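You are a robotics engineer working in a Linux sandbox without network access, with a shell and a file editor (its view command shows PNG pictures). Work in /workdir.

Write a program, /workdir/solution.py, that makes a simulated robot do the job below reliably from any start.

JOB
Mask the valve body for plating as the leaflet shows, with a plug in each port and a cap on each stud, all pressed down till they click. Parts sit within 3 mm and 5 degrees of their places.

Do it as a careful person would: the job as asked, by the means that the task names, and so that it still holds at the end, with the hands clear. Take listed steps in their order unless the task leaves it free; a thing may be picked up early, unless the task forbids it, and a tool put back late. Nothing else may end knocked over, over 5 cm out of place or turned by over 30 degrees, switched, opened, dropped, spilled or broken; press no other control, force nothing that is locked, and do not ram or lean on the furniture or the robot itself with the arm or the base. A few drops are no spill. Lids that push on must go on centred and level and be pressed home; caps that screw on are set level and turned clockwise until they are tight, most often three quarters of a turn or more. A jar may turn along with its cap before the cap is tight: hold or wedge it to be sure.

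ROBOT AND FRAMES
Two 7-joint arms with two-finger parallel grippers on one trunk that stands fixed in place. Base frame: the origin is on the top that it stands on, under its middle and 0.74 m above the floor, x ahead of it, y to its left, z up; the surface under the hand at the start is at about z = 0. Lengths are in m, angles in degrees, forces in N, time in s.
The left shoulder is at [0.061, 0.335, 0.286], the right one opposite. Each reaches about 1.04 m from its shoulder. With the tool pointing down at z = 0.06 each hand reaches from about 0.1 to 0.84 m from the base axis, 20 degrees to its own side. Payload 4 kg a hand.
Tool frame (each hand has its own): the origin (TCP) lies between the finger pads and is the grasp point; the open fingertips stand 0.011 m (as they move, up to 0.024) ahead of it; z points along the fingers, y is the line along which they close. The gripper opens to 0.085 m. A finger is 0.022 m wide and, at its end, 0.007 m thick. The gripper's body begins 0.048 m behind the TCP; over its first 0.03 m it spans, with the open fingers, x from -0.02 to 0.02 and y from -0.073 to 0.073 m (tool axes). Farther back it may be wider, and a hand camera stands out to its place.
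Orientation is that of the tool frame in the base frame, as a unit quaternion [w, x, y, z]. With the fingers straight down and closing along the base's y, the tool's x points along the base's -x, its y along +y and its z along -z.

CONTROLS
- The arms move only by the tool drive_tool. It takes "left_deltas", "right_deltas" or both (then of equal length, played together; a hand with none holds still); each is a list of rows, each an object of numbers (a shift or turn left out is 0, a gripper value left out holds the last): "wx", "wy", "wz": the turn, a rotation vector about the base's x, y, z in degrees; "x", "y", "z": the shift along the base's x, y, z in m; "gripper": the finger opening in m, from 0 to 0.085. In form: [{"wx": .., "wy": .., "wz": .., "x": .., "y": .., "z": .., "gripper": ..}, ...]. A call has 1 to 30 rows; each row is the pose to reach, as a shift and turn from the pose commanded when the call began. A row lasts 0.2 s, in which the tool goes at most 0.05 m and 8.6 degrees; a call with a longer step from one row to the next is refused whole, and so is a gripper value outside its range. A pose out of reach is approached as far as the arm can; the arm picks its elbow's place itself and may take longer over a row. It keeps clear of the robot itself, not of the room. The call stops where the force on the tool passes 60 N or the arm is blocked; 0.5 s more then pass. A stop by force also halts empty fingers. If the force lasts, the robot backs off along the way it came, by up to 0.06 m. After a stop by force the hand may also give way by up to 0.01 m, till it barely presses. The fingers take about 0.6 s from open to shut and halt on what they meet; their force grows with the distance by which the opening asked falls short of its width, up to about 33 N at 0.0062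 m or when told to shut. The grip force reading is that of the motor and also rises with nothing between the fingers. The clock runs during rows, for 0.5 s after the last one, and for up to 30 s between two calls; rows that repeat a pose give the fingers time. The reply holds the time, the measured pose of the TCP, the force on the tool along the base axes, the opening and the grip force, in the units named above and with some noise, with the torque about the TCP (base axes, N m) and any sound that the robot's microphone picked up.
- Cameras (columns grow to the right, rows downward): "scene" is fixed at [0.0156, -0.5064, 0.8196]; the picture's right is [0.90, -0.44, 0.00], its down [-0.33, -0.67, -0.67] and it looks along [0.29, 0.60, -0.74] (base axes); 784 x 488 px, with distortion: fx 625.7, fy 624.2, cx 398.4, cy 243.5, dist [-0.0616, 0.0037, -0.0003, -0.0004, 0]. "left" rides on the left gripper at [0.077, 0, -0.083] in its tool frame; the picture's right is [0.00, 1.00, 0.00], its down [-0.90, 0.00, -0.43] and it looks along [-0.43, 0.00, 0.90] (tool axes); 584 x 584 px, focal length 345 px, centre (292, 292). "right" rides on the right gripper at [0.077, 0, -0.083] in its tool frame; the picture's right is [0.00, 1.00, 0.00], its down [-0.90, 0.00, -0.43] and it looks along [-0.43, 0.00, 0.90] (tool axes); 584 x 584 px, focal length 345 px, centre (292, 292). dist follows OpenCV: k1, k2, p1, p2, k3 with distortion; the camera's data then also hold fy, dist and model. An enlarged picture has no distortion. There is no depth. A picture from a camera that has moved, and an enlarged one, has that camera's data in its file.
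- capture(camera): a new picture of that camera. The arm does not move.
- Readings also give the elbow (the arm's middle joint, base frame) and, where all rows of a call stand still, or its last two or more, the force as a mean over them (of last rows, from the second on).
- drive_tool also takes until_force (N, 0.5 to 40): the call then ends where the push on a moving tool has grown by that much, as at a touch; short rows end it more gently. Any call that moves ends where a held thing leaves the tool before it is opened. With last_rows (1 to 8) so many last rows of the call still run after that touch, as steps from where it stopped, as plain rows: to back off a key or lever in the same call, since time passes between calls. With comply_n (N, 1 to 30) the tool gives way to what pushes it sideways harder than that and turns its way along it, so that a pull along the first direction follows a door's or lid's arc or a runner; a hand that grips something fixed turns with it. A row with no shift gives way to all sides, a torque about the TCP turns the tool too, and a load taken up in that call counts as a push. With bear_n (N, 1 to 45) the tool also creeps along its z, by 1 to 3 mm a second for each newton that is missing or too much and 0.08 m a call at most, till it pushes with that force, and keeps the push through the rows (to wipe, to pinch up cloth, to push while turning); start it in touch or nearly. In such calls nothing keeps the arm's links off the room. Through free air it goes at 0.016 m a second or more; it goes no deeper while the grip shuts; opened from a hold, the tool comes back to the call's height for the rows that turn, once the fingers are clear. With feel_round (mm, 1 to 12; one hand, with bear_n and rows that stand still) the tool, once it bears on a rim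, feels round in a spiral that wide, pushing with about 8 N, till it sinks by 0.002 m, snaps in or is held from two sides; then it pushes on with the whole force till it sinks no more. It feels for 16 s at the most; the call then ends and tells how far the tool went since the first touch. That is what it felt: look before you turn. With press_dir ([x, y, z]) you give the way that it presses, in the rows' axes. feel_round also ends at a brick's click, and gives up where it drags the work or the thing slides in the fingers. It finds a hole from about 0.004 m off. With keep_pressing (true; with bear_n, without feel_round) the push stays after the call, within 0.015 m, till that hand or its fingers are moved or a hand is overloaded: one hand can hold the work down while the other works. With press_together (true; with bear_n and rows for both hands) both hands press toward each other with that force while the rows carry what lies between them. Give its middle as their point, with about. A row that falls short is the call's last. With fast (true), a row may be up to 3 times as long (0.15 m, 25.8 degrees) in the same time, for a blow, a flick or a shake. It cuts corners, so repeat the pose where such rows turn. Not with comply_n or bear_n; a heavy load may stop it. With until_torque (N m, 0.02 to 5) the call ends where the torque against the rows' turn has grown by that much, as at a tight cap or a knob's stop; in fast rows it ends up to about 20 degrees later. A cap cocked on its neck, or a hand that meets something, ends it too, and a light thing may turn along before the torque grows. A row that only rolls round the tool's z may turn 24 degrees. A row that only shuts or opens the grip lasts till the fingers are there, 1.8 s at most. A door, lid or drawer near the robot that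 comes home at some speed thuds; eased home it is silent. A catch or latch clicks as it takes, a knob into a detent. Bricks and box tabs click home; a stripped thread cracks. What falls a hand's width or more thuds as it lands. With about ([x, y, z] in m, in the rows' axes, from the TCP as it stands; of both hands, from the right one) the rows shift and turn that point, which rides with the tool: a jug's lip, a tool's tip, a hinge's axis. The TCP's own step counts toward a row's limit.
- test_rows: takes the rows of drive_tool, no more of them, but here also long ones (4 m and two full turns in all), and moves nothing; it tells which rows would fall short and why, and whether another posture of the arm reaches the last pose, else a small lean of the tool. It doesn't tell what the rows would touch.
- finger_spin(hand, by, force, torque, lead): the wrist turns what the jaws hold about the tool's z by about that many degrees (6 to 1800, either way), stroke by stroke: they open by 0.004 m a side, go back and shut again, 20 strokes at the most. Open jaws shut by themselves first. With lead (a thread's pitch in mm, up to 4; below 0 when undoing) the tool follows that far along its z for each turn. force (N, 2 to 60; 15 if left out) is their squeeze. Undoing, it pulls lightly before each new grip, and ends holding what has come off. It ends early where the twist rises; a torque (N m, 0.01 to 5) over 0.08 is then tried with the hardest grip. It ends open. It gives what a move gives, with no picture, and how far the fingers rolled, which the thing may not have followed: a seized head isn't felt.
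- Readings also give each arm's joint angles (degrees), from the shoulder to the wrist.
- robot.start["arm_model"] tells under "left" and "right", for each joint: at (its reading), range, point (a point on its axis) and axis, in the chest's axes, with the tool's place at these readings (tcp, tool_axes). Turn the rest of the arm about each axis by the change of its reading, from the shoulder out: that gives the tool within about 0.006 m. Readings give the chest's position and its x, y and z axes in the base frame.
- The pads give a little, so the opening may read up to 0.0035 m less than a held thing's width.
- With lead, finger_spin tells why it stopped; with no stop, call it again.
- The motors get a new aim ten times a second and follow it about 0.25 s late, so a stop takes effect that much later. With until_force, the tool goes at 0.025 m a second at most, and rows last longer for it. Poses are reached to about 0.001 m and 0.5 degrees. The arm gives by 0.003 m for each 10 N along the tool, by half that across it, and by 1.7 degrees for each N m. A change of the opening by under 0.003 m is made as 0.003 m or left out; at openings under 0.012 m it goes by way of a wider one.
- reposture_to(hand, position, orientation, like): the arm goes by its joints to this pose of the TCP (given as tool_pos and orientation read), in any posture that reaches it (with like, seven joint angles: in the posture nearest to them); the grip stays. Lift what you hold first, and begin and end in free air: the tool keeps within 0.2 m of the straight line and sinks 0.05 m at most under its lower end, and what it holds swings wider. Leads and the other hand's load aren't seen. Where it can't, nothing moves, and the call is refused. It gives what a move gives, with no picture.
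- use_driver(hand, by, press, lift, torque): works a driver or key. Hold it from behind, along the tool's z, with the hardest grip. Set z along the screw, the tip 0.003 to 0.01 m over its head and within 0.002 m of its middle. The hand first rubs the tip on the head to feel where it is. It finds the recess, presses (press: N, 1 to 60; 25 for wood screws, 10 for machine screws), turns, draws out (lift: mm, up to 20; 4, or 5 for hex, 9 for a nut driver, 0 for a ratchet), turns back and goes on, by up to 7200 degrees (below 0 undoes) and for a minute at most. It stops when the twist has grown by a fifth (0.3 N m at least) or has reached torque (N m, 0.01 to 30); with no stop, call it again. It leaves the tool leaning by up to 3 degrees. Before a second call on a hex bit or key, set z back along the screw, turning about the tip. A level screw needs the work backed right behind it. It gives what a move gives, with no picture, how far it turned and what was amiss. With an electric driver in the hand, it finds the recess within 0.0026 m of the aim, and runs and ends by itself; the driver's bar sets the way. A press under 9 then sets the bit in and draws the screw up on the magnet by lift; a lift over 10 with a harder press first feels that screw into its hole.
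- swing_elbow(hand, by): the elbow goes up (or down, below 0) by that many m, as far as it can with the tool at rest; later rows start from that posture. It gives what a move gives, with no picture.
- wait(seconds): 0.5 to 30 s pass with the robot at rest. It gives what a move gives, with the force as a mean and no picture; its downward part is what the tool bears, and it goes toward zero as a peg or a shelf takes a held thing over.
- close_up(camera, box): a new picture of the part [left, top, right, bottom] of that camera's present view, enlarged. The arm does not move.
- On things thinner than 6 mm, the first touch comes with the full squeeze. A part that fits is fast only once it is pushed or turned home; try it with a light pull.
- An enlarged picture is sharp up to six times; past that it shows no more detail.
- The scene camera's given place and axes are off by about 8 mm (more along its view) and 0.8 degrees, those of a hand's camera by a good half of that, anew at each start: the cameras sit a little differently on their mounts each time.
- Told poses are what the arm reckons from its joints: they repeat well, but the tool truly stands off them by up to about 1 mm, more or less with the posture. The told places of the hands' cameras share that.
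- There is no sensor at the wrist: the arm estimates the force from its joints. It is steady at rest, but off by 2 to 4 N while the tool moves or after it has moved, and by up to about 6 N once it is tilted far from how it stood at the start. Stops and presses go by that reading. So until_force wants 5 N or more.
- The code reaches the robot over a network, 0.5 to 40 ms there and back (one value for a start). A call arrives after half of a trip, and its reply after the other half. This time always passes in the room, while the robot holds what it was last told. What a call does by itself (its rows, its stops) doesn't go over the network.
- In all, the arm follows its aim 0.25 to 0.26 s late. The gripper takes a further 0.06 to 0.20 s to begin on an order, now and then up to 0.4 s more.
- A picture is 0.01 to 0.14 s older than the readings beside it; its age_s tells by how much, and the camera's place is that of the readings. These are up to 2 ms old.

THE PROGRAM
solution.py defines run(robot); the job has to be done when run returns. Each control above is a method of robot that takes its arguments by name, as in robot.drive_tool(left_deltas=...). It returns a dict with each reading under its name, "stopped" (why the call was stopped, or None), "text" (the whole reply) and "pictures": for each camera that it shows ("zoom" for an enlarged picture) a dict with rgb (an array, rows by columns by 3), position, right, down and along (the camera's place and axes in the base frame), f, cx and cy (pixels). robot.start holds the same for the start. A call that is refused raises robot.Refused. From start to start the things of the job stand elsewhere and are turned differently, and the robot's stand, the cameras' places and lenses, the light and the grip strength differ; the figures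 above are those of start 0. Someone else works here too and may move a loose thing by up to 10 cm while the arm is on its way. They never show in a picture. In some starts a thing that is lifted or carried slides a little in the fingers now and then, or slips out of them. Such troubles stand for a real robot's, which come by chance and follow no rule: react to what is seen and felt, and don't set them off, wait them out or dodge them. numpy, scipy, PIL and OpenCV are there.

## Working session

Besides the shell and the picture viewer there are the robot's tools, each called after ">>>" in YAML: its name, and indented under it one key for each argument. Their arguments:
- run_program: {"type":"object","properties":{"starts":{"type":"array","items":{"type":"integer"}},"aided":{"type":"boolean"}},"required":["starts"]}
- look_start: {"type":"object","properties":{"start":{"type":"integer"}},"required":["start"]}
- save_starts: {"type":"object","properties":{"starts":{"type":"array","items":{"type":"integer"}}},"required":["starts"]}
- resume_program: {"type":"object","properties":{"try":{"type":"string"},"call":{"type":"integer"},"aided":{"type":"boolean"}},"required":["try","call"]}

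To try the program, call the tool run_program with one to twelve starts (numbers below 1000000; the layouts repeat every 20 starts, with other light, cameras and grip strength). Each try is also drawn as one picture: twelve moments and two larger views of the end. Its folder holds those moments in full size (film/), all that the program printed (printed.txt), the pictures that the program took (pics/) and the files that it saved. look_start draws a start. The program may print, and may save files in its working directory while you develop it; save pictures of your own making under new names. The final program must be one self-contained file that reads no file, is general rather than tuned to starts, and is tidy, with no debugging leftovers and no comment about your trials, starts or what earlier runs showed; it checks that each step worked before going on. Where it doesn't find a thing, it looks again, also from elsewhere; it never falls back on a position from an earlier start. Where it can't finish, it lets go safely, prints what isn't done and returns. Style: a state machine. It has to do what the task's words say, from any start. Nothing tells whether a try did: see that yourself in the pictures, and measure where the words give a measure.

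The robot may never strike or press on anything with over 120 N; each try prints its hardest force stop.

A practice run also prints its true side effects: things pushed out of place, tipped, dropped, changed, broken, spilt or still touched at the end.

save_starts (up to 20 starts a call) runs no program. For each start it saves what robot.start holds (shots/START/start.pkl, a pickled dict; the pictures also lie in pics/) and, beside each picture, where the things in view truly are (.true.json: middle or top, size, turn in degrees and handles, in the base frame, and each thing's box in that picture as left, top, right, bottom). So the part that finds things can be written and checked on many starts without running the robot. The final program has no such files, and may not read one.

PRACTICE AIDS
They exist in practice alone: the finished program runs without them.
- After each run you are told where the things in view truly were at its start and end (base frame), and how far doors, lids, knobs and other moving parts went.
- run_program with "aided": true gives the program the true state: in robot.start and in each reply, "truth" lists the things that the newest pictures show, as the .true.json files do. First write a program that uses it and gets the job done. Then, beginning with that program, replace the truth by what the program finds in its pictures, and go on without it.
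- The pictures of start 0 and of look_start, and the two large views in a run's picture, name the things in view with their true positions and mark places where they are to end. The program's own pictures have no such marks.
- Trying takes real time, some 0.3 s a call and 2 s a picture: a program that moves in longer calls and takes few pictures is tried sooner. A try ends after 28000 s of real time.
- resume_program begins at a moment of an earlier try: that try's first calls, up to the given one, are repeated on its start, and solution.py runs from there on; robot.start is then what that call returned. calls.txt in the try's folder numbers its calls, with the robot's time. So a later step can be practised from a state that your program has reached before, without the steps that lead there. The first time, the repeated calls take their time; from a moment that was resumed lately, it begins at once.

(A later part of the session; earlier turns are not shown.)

>>> run_program:
  starts: [200,201,202,203,204,205,206,207,208,209,210,211]

```text
start 200: the program ran to its end; ended at 683 s after 393 calls; force stops 0; side effects: none; picture: runs/024_start200/film.png
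truly, at the start (base frame, m): valve body middle [0.173, -0.079, 0.032], turned 45.0 degrees; large masking plug middle [0.331, -0.006, 0.01], turned 162.0 degrees; large masking plug middle [0.186, 0.174, 0.01], turned 136.0 degrees; small masking plug middle [0.304, 0.165, 0.008], turned 20.0 degrees; small masking plug middle [0.414, -0.065, 0.008], turned 3.0 degrees; masking cap middle [0.217, 0.039, 0.009], turned 64.0 degrees; masking cap middle [0.342, -0.066, 0.009], turned 144.0 degrees; masking cap middle [0.271, 0.032, 0.009], turned 127.0 degrees; masking leaflet middle [0.573, -0.095, 0.133], turned -96.0 degrees; plug holder middle [0.295, 0.1, 0.011], turned -90.0 degrees; red plug middle [0.37, -0.453, 0.007], turned 90.0 degrees; cap board middle [0.28, -0.22, 0.012], turned -90.0 degrees; thumb nut middle [0.367, 0.306, 0.026], turned -90.0 degrees; thumb nut middle [0.305, 0.306, 0.026], turned -90.0 degrees; orange plug middle [0.29, -0.483, 0.007], turned 90.0 degrees; rod cap middle [0.367, 0.362, 0.028], turned -90.0 degrees
truly, at the end (base frame, m): valve body middle [0.173, -0.079, 0.032], turned 45.0 degrees; large masking plug middle [0.171, -0.051, 0.049], turned -16.0 degrees; large masking plug middle [0.175, -0.106, 0.049], turned -162.0 degrees; small masking plug middle [0.201, -0.081, 0.049], turned -70.0 degrees; small masking plug middle [0.12, -0.102, 0.049], turned -80.0 degrees; masking cap middle [0.15, -0.132, 0.056], turned -25.0 degrees; masking cap middle [0.226, -0.055, 0.056], turned -73.0 degrees; masking cap middle [0.196, -0.026, 0.056], turned 160.0 degrees; plug holder middle [0.295, 0.1, 0.011], turned -90.0 degrees; cap board middle [0.28, -0.22, 0.012], turned -90.0 degrees; barrel gear wheel middle [0.29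, 0.64, 0.065], turned -90.0 degrees; punched panel middle [0.23, 0.81, 0.053], turned -90.0 degrees; punched panel middle [0.264, 0.81, 0.053], turned -90.0 degrees; spacer middle [0.243, 0.474, 0.026], turned -90.0 degrees; punched panel middle [0.298, 0.81, 0.053], turned -90.0 degrees; contact rod middle [0.367, 0.474, 0.074], turned -90.0 degrees
The valve body is masked.

start 201: the program ran to its end; ended at 771 s after 438 calls; force stops 0; side effects: none; picture: runs/024_start201/film.png
truly, at the start (base frame, m): valve body middle [0.26, -0.01, 0.032], turned -90.0 degrees; large masking plug middle [0.137, -0.009, 0.01], turned -43.0 degrees; large masking plug middle [0.164, 0.221, 0.01], turned -57.0 degrees; small masking plug middle [0.11, 0.073, 0.009], turned 124.0 degrees; small masking plug middle [0.174, -0.058, 0.008], turned 60.0 degrees; masking cap middle [0.278, -0.158, 0.009], turned 153.0 degrees; masking cap middle [0.183, -0.201, 0.009], turned 134.0 degrees; masking cap middle [0.331, 0.046, 0.009], turned -120.0 degrees; masking leaflet middle [0.566, -0.081, 0.133], turned -91.0 degrees; plug holder middle [0.295, 0.15, 0.011], turned -90.0 degrees; cap board middle [0.375, -0.189, 0.012], turned -90.0 degrees; thumb nut middle [0.367, 0.356, 0.026], turned -90.0 degrees; thumb nut middle [0.305, 0.356, 0.026], turned -90.0 degrees; rod cap middle [0.367, 0.412, 0.028], turned -90.0 degrees; thumb nut middle [0.243, 0.356, 0.026], turned -90.0 degrees; contact disc middle [0.305, 0.412, 0.022], turned -90.0 degrees
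truly, at the end (base frame, m): valve body middle [0.26, -0.01, 0.032], turned -90.0 degrees; large masking plug middle [0.281, -0.028, 0.049], turned -125.0 degrees; large masking plug middle [0.239, 0.008, 0.049], turned -105.0 degrees; small masking plug middle [0.239, -0.028, 0.049], turned 123.0 degrees; small masking plug middle [0.281, 0.044, 0.049], turned -41.0 degrees; masking cap middle [0.238, -0.064, 0.056], turned 79.0 degrees; masking cap middle [0.28, -0.064, 0.056], turned -171.0 degrees; masking cap middle [0.239, 0.044, 0.056], turned -164.0 degrees; cap board middle [0.375, -0.189, 0.012], turned -90.0 degrees; spacer middle [0.243, 0.524, 0.026], turned -90.0 degrees; barrel gear wheel middle [0.29, 0.69, 0.065], turned -90.0 degrees; contact rod middle [0.367, 0.524, 0.074], turned -90.0 degrees; plug holder middle [0.295, 0.15, 0.011], turned -90.0 degrees; contact disc middle [0.305, 0.524, 0.022], turned -90.0 degrees; spacer middle [0.243, 0.468, 0.026], turned -90.0 degrees; punched panel middle [0.23, 0.86, 0.053], turned -90.0 degrees
PICK: the right hand didn't get hold of the cap
The valve body is masked.

start 202: the program ran to its end; ended at 928 s after 503 calls; force stops 0; side effects: none; picture: runs/024_start202/film.png
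truly, at the start (base frame, m): valve body middle [0.237, -0.123, 0.032], turned -52.0 degrees; large masking plug middle [0.053, -0.142, 0.01], turned -145.0 degrees; large masking plug middle [0.068, 0.135, 0.01], turned -170.0 degrees; small masking plug middle [0.244, 0.114, 0.009], turned -61.0 degrees; small masking plug middle [0.313, 0.154, 0.009], turned -122.0 degrees; masking cap middle [0.347, -0.277, 0.009], turned 22.0 degrees; masking cap middle [0.126, -0.124, 0.009], turned -75.0 degrees; masking cap middle [0.264, -0.327, 0.009], turned -107.0 degrees; masking leaflet middle [0.514, -0.09, 0.133], turned -99.0 degrees; thumb nut middle [0.317, 0.256, 0.026], turned -90.0 degrees; rod cap middle [0.317, 0.312, 0.028], turned -90.0 degrees; thumb nut middle [0.255, 0.256, 0.026], turned -90.0 degrees; contact rod middle [0.317, 0.424, 0.074], turned -90.0 degrees; contact disc middle [0.255, 0.312, 0.022], turned -90.0 degrees; bearing bush middle [0.317, 0.368, 0.017], turned -90.0 degrees; plug holder middle [0.245, 0.05, 0.011], turned -90.0 degrees
truly, at the end (base frame, m): valve body middle [0.235, -0.123, 0.032], turned -52.0 degrees; large masking plug middle [0.263, -0.124, 0.049], turned 67.0 degrees; large masking plug middle [0.208, -0.122, 0.049], turned 115.0 degrees; small masking plug middle [0.218, -0.068, 0.049], turned 13.0 degrees; small masking plug middle [0.23, -0.15, 0.049], turned 167.0 degrees; masking cap middle [0.285, -0.153, 0.056], turned 67.0 degrees; masking cap middle [0.185, -0.094, 0.056], turned 62.0 degrees; masking cap middle [0.253, -0.179, 0.056], turned -153.0 degrees; cap board middle [0.23, -0.27, 0.012], turned -90.0 degrees; barrel gear wheel middle [0.24, 0.59, 0.065], turned -90.0 degrees; masking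 leaflet middle [0.514, -0.09, 0.133], turned -99.0 degrees; punched panel middle [0.316, 0.76, 0.053], turned -90.0 degrees; plug holder middle [0.245, 0.05, 0.011], turned -90.0 degrees; punched panel middle [0.35, 0.76, 0.053], turned -90.0 degrees; panel holder middle [0.265, 0.76, 0.016], turned -90.0 degrees; contact rod middle [0.317, 0.424, 0.074], turned -90.0 degrees
ALIGN: the right hand was stopped: stopped (right hand): the held thing left the tool; the commanded pose is now the measured one
The valve body is masked.

start 203: the program ran to its end; ended at 755 s after 416 calls; force stops 0; side effects: none; picture: runs/024_start203/film.png
truly, at the start (base frame, m): valve body middle [0.18, -0.081, 0.032], turned 18.0 degrees; large masking plug middle [0.356, -0.098, 0.01], turned 70.0 degrees; large masking plug middle [0.094, 0.093, 0.01], turned -144.0 degrees; small masking plug middle [0.161, 0.076, 0.008], turned -27.0 degrees; small masking plug middle [0.247, 0.192, 0.008], turned -21.0 degrees; masking cap middle [0.355, -0.298, 0.009], turned 6.0 degrees; masking cap middle [0.209, -0.271, 0.009], turned -144.0 degrees; masking cap middle [0.302, 0.01, 0.009], turned -75.0 degrees; masking leaflet middle [0.557, -0.149, 0.133], turned -98.0 degrees; plug holder middle [0.295, 0.1, 0.011], turned -90.0 degrees; red plug middle [0.37, -0.453, 0.007], turned 90.0 degrees; thumb nut middle [0.367, 0.306, 0.026], turned -90.0 degrees; cap board middle [0.28, -0.22, 0.012], turned -90.0 degrees; thumb nut middle [0.305, 0.306, 0.026], turned -90.0 degrees; orange plug middle [0.29, -0.483, 0.007], turned 90.0 degrees; rod cap middle [0.367, 0.362, 0.028], turned -90.0 degrees
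truly, at the end (base frame, m): valve body middle [0.18, -0.081, 0.032], turned 18.0 degrees; large masking plug middle [0.191, -0.055, 0.049], turned 138.0 degrees; large masking plug middle [0.169, -0.106, 0.049], turned -39.0 degrees; small masking plug middle [0.122, -0.078, 0.049], turned 71.0 degrees; small masking plug middle [0.204, -0.095, 0.049], turned 81.0 degrees; masking cap middle [0.238, -0.084, 0.056], turned 84.0 degrees; masking cap middle [0.225, -0.044, 0.056], turned -50.0 degrees; masking cap middle [0.135, -0.118, 0.056], turned 124.0 degrees; cap board middle [0.28, -0.22, 0.012], turned -90.0 degrees; plug holder middle [0.295, 0.1, 0.011], turned -90.0 degrees; masking leaflet middle [0.557, -0.149, 0.133], turned -98.0 degrees; orange plug middle [0.29, -0.483, 0.007], turned 90.0 degrees; black plug middle [0.21, -0.433, 0.007], turned 90.0 degrees; red plug middle [0.37, -0.453, 0.007], turned 90.0 degrees
The valve body is masked.

start 204: the program ran to its end; ended at 734 s after 414 calls; force stops 0; side effects: none; picture: runs/024_start204/film.png
truly, at the start (base frame, m): valve body middle [0.26, -0.06, 0.032], turned -90.0 degrees; large masking plug middle [0.103, -0.091, 0.01], turned -160.0 degrees; large masking plug middle [0.341, 0.053, 0.01], turned -61.0 degrees; small masking plug middle [0.338, 0.003, 0.009], turned 119.0 degrees; small masking plug middle [0.349, -0.117, 0.008], turned 33.0 degrees; masking cap middle [0.38, -0.166, 0.009], turned -131.0 degrees; masking cap middle [0.384, -0.035, 0.009], turned -17.0 degrees; masking cap middle [0.189, -0.046, 0.009], turned -171.0 degrees; masking leaflet middle [0.542, -0.083, 0.133], turned -98.0 degrees; cap board middle [0.28, -0.22,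 0.012], turned -90.0 degrees; red plug middle [0.37, -0.453, 0.007], turned 90.0 degrees; plug holder middle [0.295, 0.1, 0.011], turned -90.0 degrees; thumb nut middle [0.367, 0.306, 0.026], turned -90.0 degrees; thumb nut middle [0.305, 0.306, 0.026], turned -90.0 degrees; orange plug middle [0.29, -0.483, 0.007], turned 90.0 degrees; rod cap middle [0.367, 0.362, 0.028], turned -90.0 degrees
truly, at the end (base frame, m): valve body middle [0.26, -0.06, 0.032], turned -90.0 degrees; large masking plug middle [0.239, -0.042, 0.049], turned 55.0 degrees; large masking plug middle [0.281, -0.078, 0.049], turned -131.0 degrees; small masking plug middle [0.281, -0.006, 0.049], turned 139.0 degrees; small masking plug middle [0.239, -0.078, 0.049], turned -49.0 degrees; masking cap middle [0.239, -0.114, 0.056], turned -28.0 degrees; masking cap middle [0.281, -0.114, 0.056], turned 23.0 degrees; masking cap middle [0.239, -0.006, 0.056], turned 20.0 degrees; cap board middle [0.28, -0.22, 0.012], turned -90.0 degrees; plug holder middle [0.295, 0.1, 0.011], turned -90.0 degrees; masking leaflet middle [0.542, -0.083, 0.133], turned -98.0 degrees; orange plug middle [0.29, -0.483, 0.007], turned 90.0 degrees; black plug middle [0.21, -0.433, 0.007], turned 90.0 degrees; red plug middle [0.37, -0.453, 0.007], turned 90.0 degrees
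The valve body is masked.

start 205: the program ran to its end; ended at 699 s after 406 calls; force stops 0; side effects: none; picture: runs/024_start205/film.png
truly, at the start (base frame, m): valve body middle [0.26, 0.04, 0.032], turned -90.0 degrees; large masking plug middle [0.346, -0.009, 0.01], turned -146.0 degrees; large masking plug middle [0.138, -0.032, 0.01], turned -51.0 degrees; small masking plug middle [0.397, -0.089, 0.008], turned 122.0 degrees; small masking plug middle [0.347, 0.058, 0.008], turned -124.0 degrees; masking cap middle [0.184, 0.094, 0.009], turned -101.0 degrees; masking cap middle [0.184, -0.173, 0.009], turned 70.0 degrees; masking cap middle [0.363, -0.211, 0.009], turned -180.0 degrees; masking leaflet middle [0.569, 0.062, 0.133], turned -81.0 degrees; plug holder middle [0.295, 0.2, 0.011], turned -90.0 degrees; cap board middle [0.28, -0.12, 0.012], turned -90.0 degrees; red plug middle [0.37, -0.353, 0.007], turned 90.0 degrees; thumb nut middle [0.367, 0.406, 0.026], turned -90.0 degrees; orange plug middle [0.29, -0.383, 0.007], turned 90.0 degrees; thumb nut middle [0.305, 0.406, 0.026], turned -90.0 degrees; thumb nut middle [0.243, 0.406, 0.026], turned -90.0 degrees
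truly, at the end (base frame, m): valve body middle [0.26, 0.04, 0.032], turned -90.0 degrees; large masking plug middle [0.281, 0.022, 0.049], turned -124.0 degrees; large masking plug middle [0.239, 0.058, 0.049], turned -102.0 degrees; small masking plug middle [0.239, 0.022, 0.049], turned -32.0 degrees; small masking plug middle [0.281, 0.094, 0.049], turned -36.0 degrees; masking cap middle [0.239, 0.094, 0.056], turned 34.0 degrees; masking cap middle [0.281, -0.014, 0.056], turned -169.0 degrees; masking cap middle [0.239, -0.014, 0.056], turned -9.0 degrees; cap board middle [0.28, -0.12, 0.012], turned -90.0 degrees; plug holder middle [0.295, 0.2, 0.011], turned -90.0 degrees; masking leaflet middle [0.569, 0.062, 0.133], turned -81.0 degrees; orange plug middle [0.29, -0.383, 0.007], turned 90.0 degrees
The valve body is masked.

start 206: the program ran to its end; ended at 787 s after 440 calls; force stops 0; side effects: none; picture: runs/024_start206/film.png
truly, at the start (base frame, m): valve body middle [0.287, 0.094, 0.032], turned -143.0 degrees; large masking plug middle [0.067, 0.228, 0.01], turned -66.0 degrees; large masking plug middle [0.202, 0.348, 0.01], turned 134.0 degrees; small masking plug middle [0.124, 0.136, 0.009], turned 142.0 degrees; small masking plug middle [0.334, -0.044, 0.008], turned 65.0 degrees; masking cap middle [0.1, -0.103, 0.009], turned -81.0 degrees; masking cap middle [0.154, 0.043, 0.009], turned 95.0 degrees; masking cap middle [0.138, -0.143, 0.009], turned -133.0 degrees; contact rod middle [0.317, 0.624, 0.074], turned -90.0 degrees; rod cap middle [0.317, 0.512, 0.028], turned -90.0 degrees; masking leaflet middle [0.501, 0.173, 0.133], turned -94.0 degrees; thumb nut middle [0.317, 0.456, 0.026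], turned -90.0 degrees; bearing bush middle [0.317, 0.568, 0.017], turned -90.0 degrees; cap board middle [0.23, -0.07, 0.012], turned -90.0 degrees; barrel leaflet middle [0.524, 0.79, 0.133], turned -90.0 degrees; contact disc middle [0.255, 0.512, 0.022], turned -90.0 degrees
truly, at the end (base frame, m): valve body middle [0.286, 0.094, 0.032], turned -143.0 degrees; large masking plug middle [0.285, 0.067, 0.049], turned -17.0 degrees; large masking plug middle [0.288, 0.122, 0.049], turned -177.0 degrees; small masking plug middle [0.259, 0.1, 0.049], turned -85.0 degrees; small masking plug middle [0.342, 0.11, 0.049], turned -89.0 degrees; masking cap middle [0.256, 0.045, 0.056], turned 156.0 degrees; masking cap middle [0.317, 0.144, 0.056], turned 163.0 degrees; masking cap middle [0.231, 0.079, 0.056], turned 106.0 degrees; contact rod middle [0.317, 0.624, 0.074], turned -90.0 degrees; cap board middle [0.23, -0.07, 0.012], turned -90.0 degrees; plug holder middle [0.245, 0.25, 0.011], turned -90.0 degrees; spacer middle [0.193, 0.568, 0.026], turned -90.0 degrees; contact disc middle [0.255, 0.624, 0.022], turned -90.0 degrees; contact disc middle [0.255, 0.568, 0.022], turned -90.0 degrees; spacer middle [0.193, 0.512, 0.026], turned -90.0 degrees; masking leaflet middle [0.501, 0.173, 0.133], turned -94.0 degrees
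The valve body is masked.

start 207: the program ran to its end; ended at 830 s after 456 calls; force stops 0; side effects: none; picture: runs/024_start207/film.png
truly, at the start (base frame, m): valve body middle [0.294, -0.057, 0.032], turned 178.0 degrees; large masking plug middle [0.337, 0.143, 0.01], turned 97.0 degrees; large masking plug middle [0.427, -0.31, 0.01], turned -76.0 degrees; small masking plug middle [0.149, 0.029, 0.008], turned -112.0 degrees; small masking plug middle [0.132, -0.147, 0.009], turned 112.0 degrees; masking cap middle [0.198, -0.146, 0.009], turned 166.0 degrees; masking cap middle [0.211, -0.35, 0.009], turned -123.0 degrees; masking cap middle [0.34, -0.174, 0.009], turned 157.0 degrees; masking leaflet middle [0.539, -0.047, 0.133], turned -91.0 degrees; red plug middle [0.37, -0.503, 0.007], turned 90.0 degrees; orange plug middle [0.29, -0.533, 0.007], turned 90.0 degrees; plug holder middle [0.295, 0.05, 0.011], turned -90.0 degrees; black plug middle [0.21, -0.483, 0.007], turned 90.0 degrees; cap board middle [0.28, -0.27, 0.012], turned -90.0 degrees
truly, at the end (base frame, m): valve body middle [0.294, -0.057, 0.032], turned 178.0 degrees; large masking plug middle [0.276, -0.077, 0.049], turned 138.0 degrees; large masking plug middle [0.313, -0.037, 0.049], turned 159.0 degrees; small masking plug middle [0.348, -0.08, 0.049], turned 78.0 degrees; small masking plug middle [0.277, -0.035, 0.049], turned 16.0 degrees; masking cap middle [0.24, -0.076, 0.056], turned 114.0 degrees; masking cap middle [0.241, -0.034, 0.056], turned 73.0 degrees; masking cap middle [0.349, -0.038, 0.056], turned 121.0 degrees; plug holder middle [0.295, 0.05, 0.011], turned -90.0 degrees; masking leaflet middle [0.539, -0.047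, 0.133], turned -91.0 degrees; cap board middle [0.28, -0.27, 0.012], turned -90.0 degrees; thumb nut middle [0.243, 0.256, 0.026], turned -90.0 degrees; thumb nut middle [0.305, 0.256, 0.026], turned -90.0 degrees; spacer middle [0.243, 0.312, 0.026], turned -90.0 degrees
HAND_OVER: the left hand was stopped: stopped (left hand): the held thing left the tool; the commanded pose is now the measured one
The valve body is masked.

start 208: the program ran to its end; ended at 839 s after 471 calls; force stops 0; side effects: none; picture: runs/024_start208/film.png
truly, at the start (base frame, m): valve body middle [0.31, -0.002, 0.032], turned -145.0 degrees; large masking plug middle [0.194, 0.136, 0.01], turned -99.0 degrees; large masking plug middle [0.392, 0.162, 0.01], turned -17.0 degrees; small masking plug middle [0.197, 0.022, 0.008], turned -37.0 degrees; small masking plug middle [0.322, 0.12, 0.008], turned -36.0 degrees; masking cap middle [0.292, -0.208, 0.008], turned -21.0 degrees; masking cap middle [0.146, -0.162, 0.008], turned -168.0 degrees; masking cap middle [0.267, 0.146, 0.009], turned -128.0 degrees; masking leaflet middle [0.542, 0.042, 0.133], turned -93.0 degrees; plug holder middle [0.295, 0.2, 0.011], turned -90.0 degrees; cap board middle [0.23, -0.158, 0.012], turned -98.0 degrees; thumb nut middle [0.367, 0.406, 0.026], turned -90.0 degrees; red plug middle [0.37, -0.353, 0.007], turned 90.0 degrees; thumb nut middle [0.305, 0.406, 0.026], turned -90.0 degrees; rod cap middle [0.367, 0.462, 0.028], turned -90.0 degrees; thumb nut middle [0.243, 0.406, 0.026], turned -90.0 degrees
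truly, at the end (base frame, m): valve body middle [0.31, -0.002, 0.032], turned -145.0 degrees; large masking plug middle [0.313, 0.026, 0.049], turned -143.0 degrees; large masking plug middle [0.308, -0.029, 0.049], turned -175.0 degrees; small masking plug middle [0.367, 0.012, 0.049], turned -92.0 degrees; small masking plug middle [0.283, 0.005, 0.049], turned 98.0 degrees; masking cap middle [0.278, -0.05, 0.056], turned -3.0 degrees; masking cap middle [0.254, -0.016, 0.056], turned 95.0 degrees; masking cap middle [0.342, 0.046, 0.056], turned -33.0 degrees; cap board middle [0.23, -0.158, 0.012], turned -98.0 degrees; spacer middle [0.243, 0.574, 0.026], turned -90.0 degrees; contact rod middle [0.367, 0.574, 0.074], turned -90.0 degrees; spacer middle [0.243, 0.518, 0.026], turned -90.0 degrees; contact disc middle [0.305, 0.574, 0.022], turned -90.0 degrees; masking leaflet middle [0.542, 0.042, 0.133], turned -93.0 degrees; plug holder middle [0.295, 0.2, 0.011], turned -90.0 degrees; barrel gear wheel middle [0.29, 0.74, 0.065], turned -90.0 degrees
The valve body is masked.

start 209: the program ran to its end; ended at 842 s after 461 calls; force stops 0; side effects: none; picture: runs/024_start209/film.png
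truly, at the start (base frame, m): valve body middle [0.239, 0.07, 0.032], turned -2.0 degrees; large masking plug middle [0.345, -0.052, 0.01], turned -140.0 degrees; large masking plug middle [0.024, 0.116, 0.01], turned -72.0 degrees; small masking plug middle [0.118, 0.021, 0.009], turned -95.0 degrees; small masking plug middle [0.324, 0.16, 0.008], turned 133.0 degrees; masking cap middle [0.181, -0.174, 0.009], turned 66.0 degrees; masking cap middle [0.276, -0.166, 0.009], turned 142.0 degrees; masking cap middle [0.093, 0.135, 0.009], turned 81.0 degrees; masking leaflet middle [0.508, 0.052, 0.133], turned -90.0 degrees; cap board middle [0.23, -0.12, 0.012], turned -90.0 degrees; plug holder middle [0.258, 0.235, 0.011], turned -120.0 degrees; thumb nut middle [0.317, 0.406, 0.026], turned -90.0 degrees; thumb nut middle [0.255, 0.406, 0.026], turned -90.0 degrees; rod cap middle [0.317, 0.462, 0.028], turned -90.0 degrees; thumb nut middle [0.193, 0.406, 0.026], turned -90.0 degrees; contact disc middle [0.255, 0.462, 0.022], turned -90.0 degrees
truly, at the end (base frame, m): valve body middle [0.239, 0.07, 0.032], turned -2.0 degrees; large masking plug middle [0.258, 0.09, 0.049], turned -58.0 degrees; large masking plug middle [0.22, 0.049, 0.049], turned -1.0 degrees; small masking plug middle [0.256, 0.048, 0.049], turned 47.0 degrees; small masking plug middle [0.186, 0.093, 0.049], turned 74.0 degrees; masking cap middle [0.292, 0.046, 0.056], turned -167.0 degrees; masking cap middle [0.294, 0.088, 0.056], turned 161.0 degrees; masking cap middle [0.184, 0.051, 0.056], turned -71.0 degrees; masking leaflet middle [0.508, 0.052, 0.133], turned -90.0 degrees; contact rod middle [0.317, 0.574, 0.074], turned -90.0 degrees; spacer middle [0.193, 0.574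, 0.026], turned -90.0 degrees; cap board middle [0.23, -0.12, 0.012], turned -90.0 degrees; plug holder middle [0.258, 0.235, 0.011], turned -120.0 degrees; contact disc middle [0.255, 0.574, 0.022], turned -90.0 degrees; spacer middle [0.193, 0.518, 0.026], turned -90.0 degrees; barrel gear wheel middle [0.24, 0.74, 0.065], turned -90.0 degrees
The valve body is masked.

start 210: the program ran to its end; ended at 731 s after 414 calls; force stops 0; side effects: none; picture: runs/024_start210/film.png
truly, at the start (base frame, m): valve body middle [0.214, 0.047, 0.032], turned 175.0 degrees; large masking plug middle [0.407, 0.182, 0.01], turned -124.0 degrees; large masking plug middle [0.2, 0.163, 0.01], turned -85.0 degrees; small masking plug middle [0.195, 0.329, 0.008], turned -78.0 degrees; small masking plug middle [0.308, 0.179, 0.008], turned 4.0 degrees; masking cap middle [0.275, -0.14, 0.009], turned -112.0 degrees; masking cap middle [0.187, -0.038, 0.009], turned -168.0 degrees; masking cap middle [0.331, 0.002, 0.009], turned -21.0 degrees; cap board middle [0.28, -0.07, 0.012], turned -90.0 degrees; rod cap middle [0.367, 0.512, 0.028], turned -90.0 degrees; thumb nut middle [0.367, 0.456, 0.026], turned -90.0 degrees; contact rod middle [0.367, 0.624, 0.074], turned -90.0 degrees; masking leaflet middle [0.555, 0.118, 0.133], turned -93.0 degrees; bearing bush middle [0.367, 0.568, 0.017], turned -90.0 degrees; thumb nut middle [0.305, 0.456, 0.026], turned -90.0 degrees; contact disc middle [0.305, 0.512, 0.022], turned -90.0 degrees
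truly, at the end (base frame, m): valve body middle [0.214, 0.047, 0.032], turned 175.0 degrees; large masking plug middle [0.234, 0.066, 0.049], turned -46.0 degrees; large masking plug middle [0.194, 0.028, 0.049], turned -44.0 degrees; small masking plug middle [0.198, 0.07, 0.049], turned -145.0 degrees; small masking plug middle [0.266, 0.021, 0.049], turned -109.0 degrees; masking cap middle [0.162, 0.073, 0.056], turned -118.0 degrees; masking cap middle [0.158, 0.031, 0.056], turned 90.0 degrees; masking cap middle [0.27, 0.063, 0.056], turned -62.0 degrees; cap board middle [0.28, -0.07, 0.012], turned -90.0 degrees; plug holder middle [0.295, 0.25, 0.011], turned -90.0 degrees; masking leaflet middle [0.555, 0.118, 0.133], turned -93.0 degrees
The valve body is masked.

start 211: the program ran to its end; ended at 735 s after 418 calls; force stops 0; side effects: none; picture: runs/024_start211/film.png
truly, at the start (base frame, m): valve body middle [0.286, -0.063, 0.032], turned -176.0 degrees; large masking plug middle [0.321, 0.024, 0.01], turned -108.0 degrees; large masking plug middle [0.362, -0.15, 0.01], turned -20.0 degrees; small masking plug middle [0.268, 0.188, 0.008], turned -176.0 degrees; small masking plug middle [0.337, 0.198, 0.008], turned 36.0 degrees; masking cap middle [0.161, -0.284, 0.009], turned -128.0 degrees; masking cap middle [0.41, -0.057, 0.009], turned -119.0 degrees; masking cap middle [0.156, -0.168, 0.009], turned -32.0 degrees; masking leaflet middle [0.557, -0.054, 0.133], turned -88.0 degrees; thumb nut middle [0.367, 0.306, 0.026], turned -90.0 degrees; plug holder middle [0.295, 0.1, 0.011], turned -90.0 degrees; cap board middle [0.28, -0.22, 0.012], turned -90.0 degrees; thumb nut middle [0.305, 0.306,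 0.026], turned -90.0 degrees; rod cap middle [0.367, 0.362, 0.028], turned -90.0 degrees; thumb nut middle [0.243, 0.306, 0.026], turned -90.0 degrees; contact disc middle [0.305, 0.362, 0.022], turned -90.0 degrees
truly, at the end (base frame, m): valve body middle [0.286, -0.063, 0.032], turned -176.0 degrees; large masking plug middle [0.27, -0.085, 0.049], turned 105.0 degrees; large masking plug middle [0.302, -0.041, 0.049], turned 150.0 degrees; small masking plug middle [0.341, -0.08, 0.049], turned -122.0 degrees; small masking plug middle [0.266, -0.044, 0.049], turned 68.0 degrees; masking cap middle [0.231, -0.046, 0.056], turned 19.0 degrees; masking cap middle [0.338, -0.038, 0.056], turned 112.0 degrees; masking cap middle [0.234, -0.088, 0.056], turned 117.0 degrees; plug holder middle [0.295, 0.1, 0.011], turned -90.0 degrees; cap board middle [0.28, -0.22, 0.012], turned -90.0 degrees; barrel gear wheel middle [0.29, 0.64, 0.065], turned -90.0 degrees; contact rod middle [0.367, 0.474, 0.074], turned -90.0 degrees; masking leaflet middle [0.557, -0.054, 0.133], turned -88.0 degrees; bearing bush middle [0.367, 0.418, 0.017], turned -90.0 degrees; parts board middle [0.305, 0.39, 0.013], turned -90.0 degrees; thumb nut middle [0.243, 0.306, 0.026], turned -90.0 degrees
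The valve body is masked.
```

View /workdir/runs/024_start202/film.png

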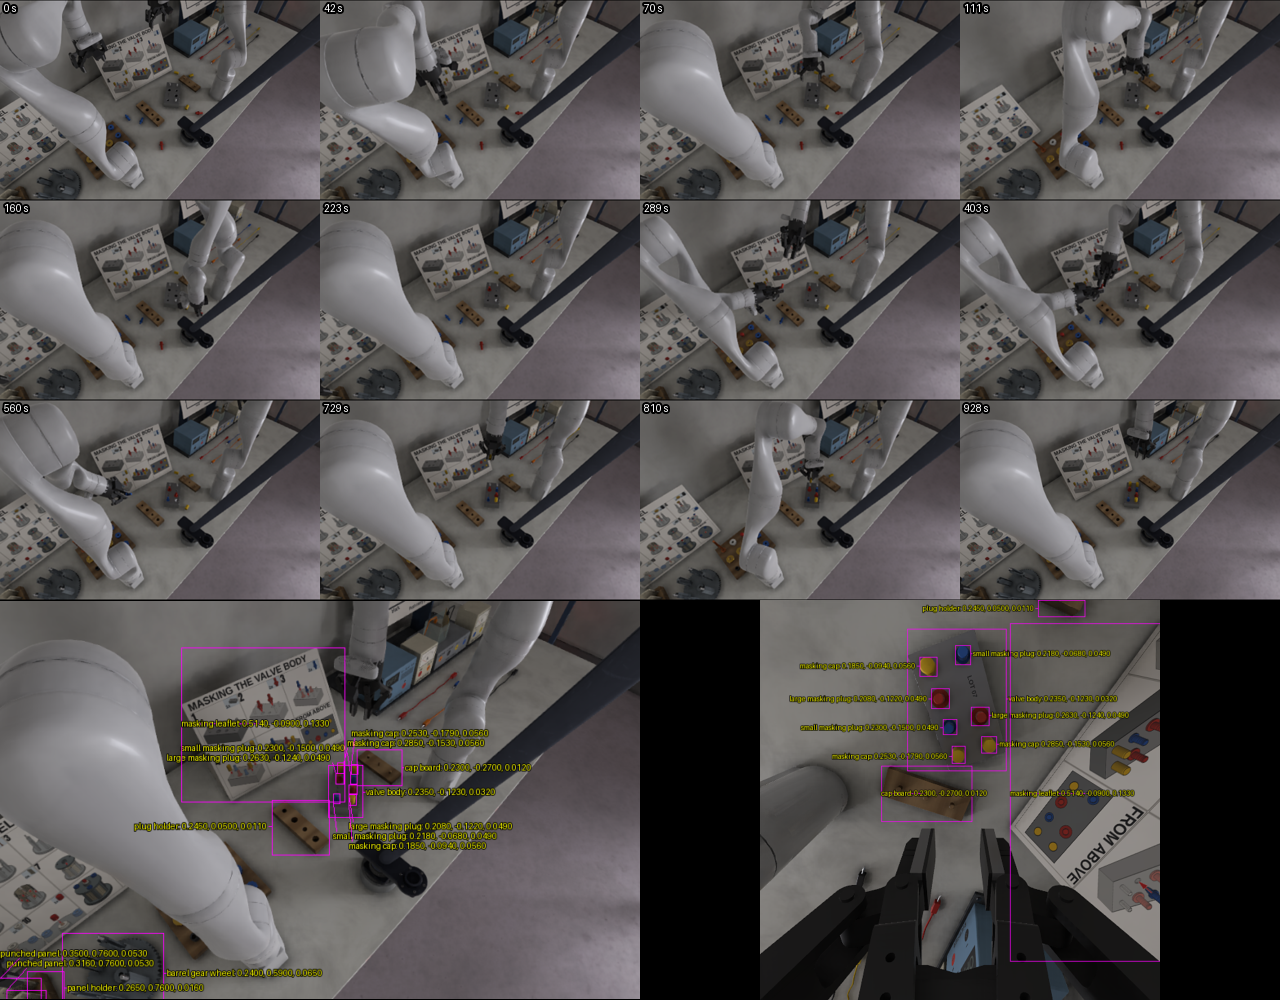

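```bash
cd /workdir; ls runs/024_start202 runs/024_start202/film; head -c 1500 runs/024_start202/truth.json 2>/dev/null
```

```text
runs/024_start202:
calls.txt
film
film.png
pics
printed.txt
solution.py

runs/024_start202/film:
00_0s.png
01_42s.png
02_70s.png
03_111s.png
04_160s.png
05_223s.png
06_289s.png
07_403s.png
08_560s.png
09_729s.png
10_810s.png
11_928s.png
```

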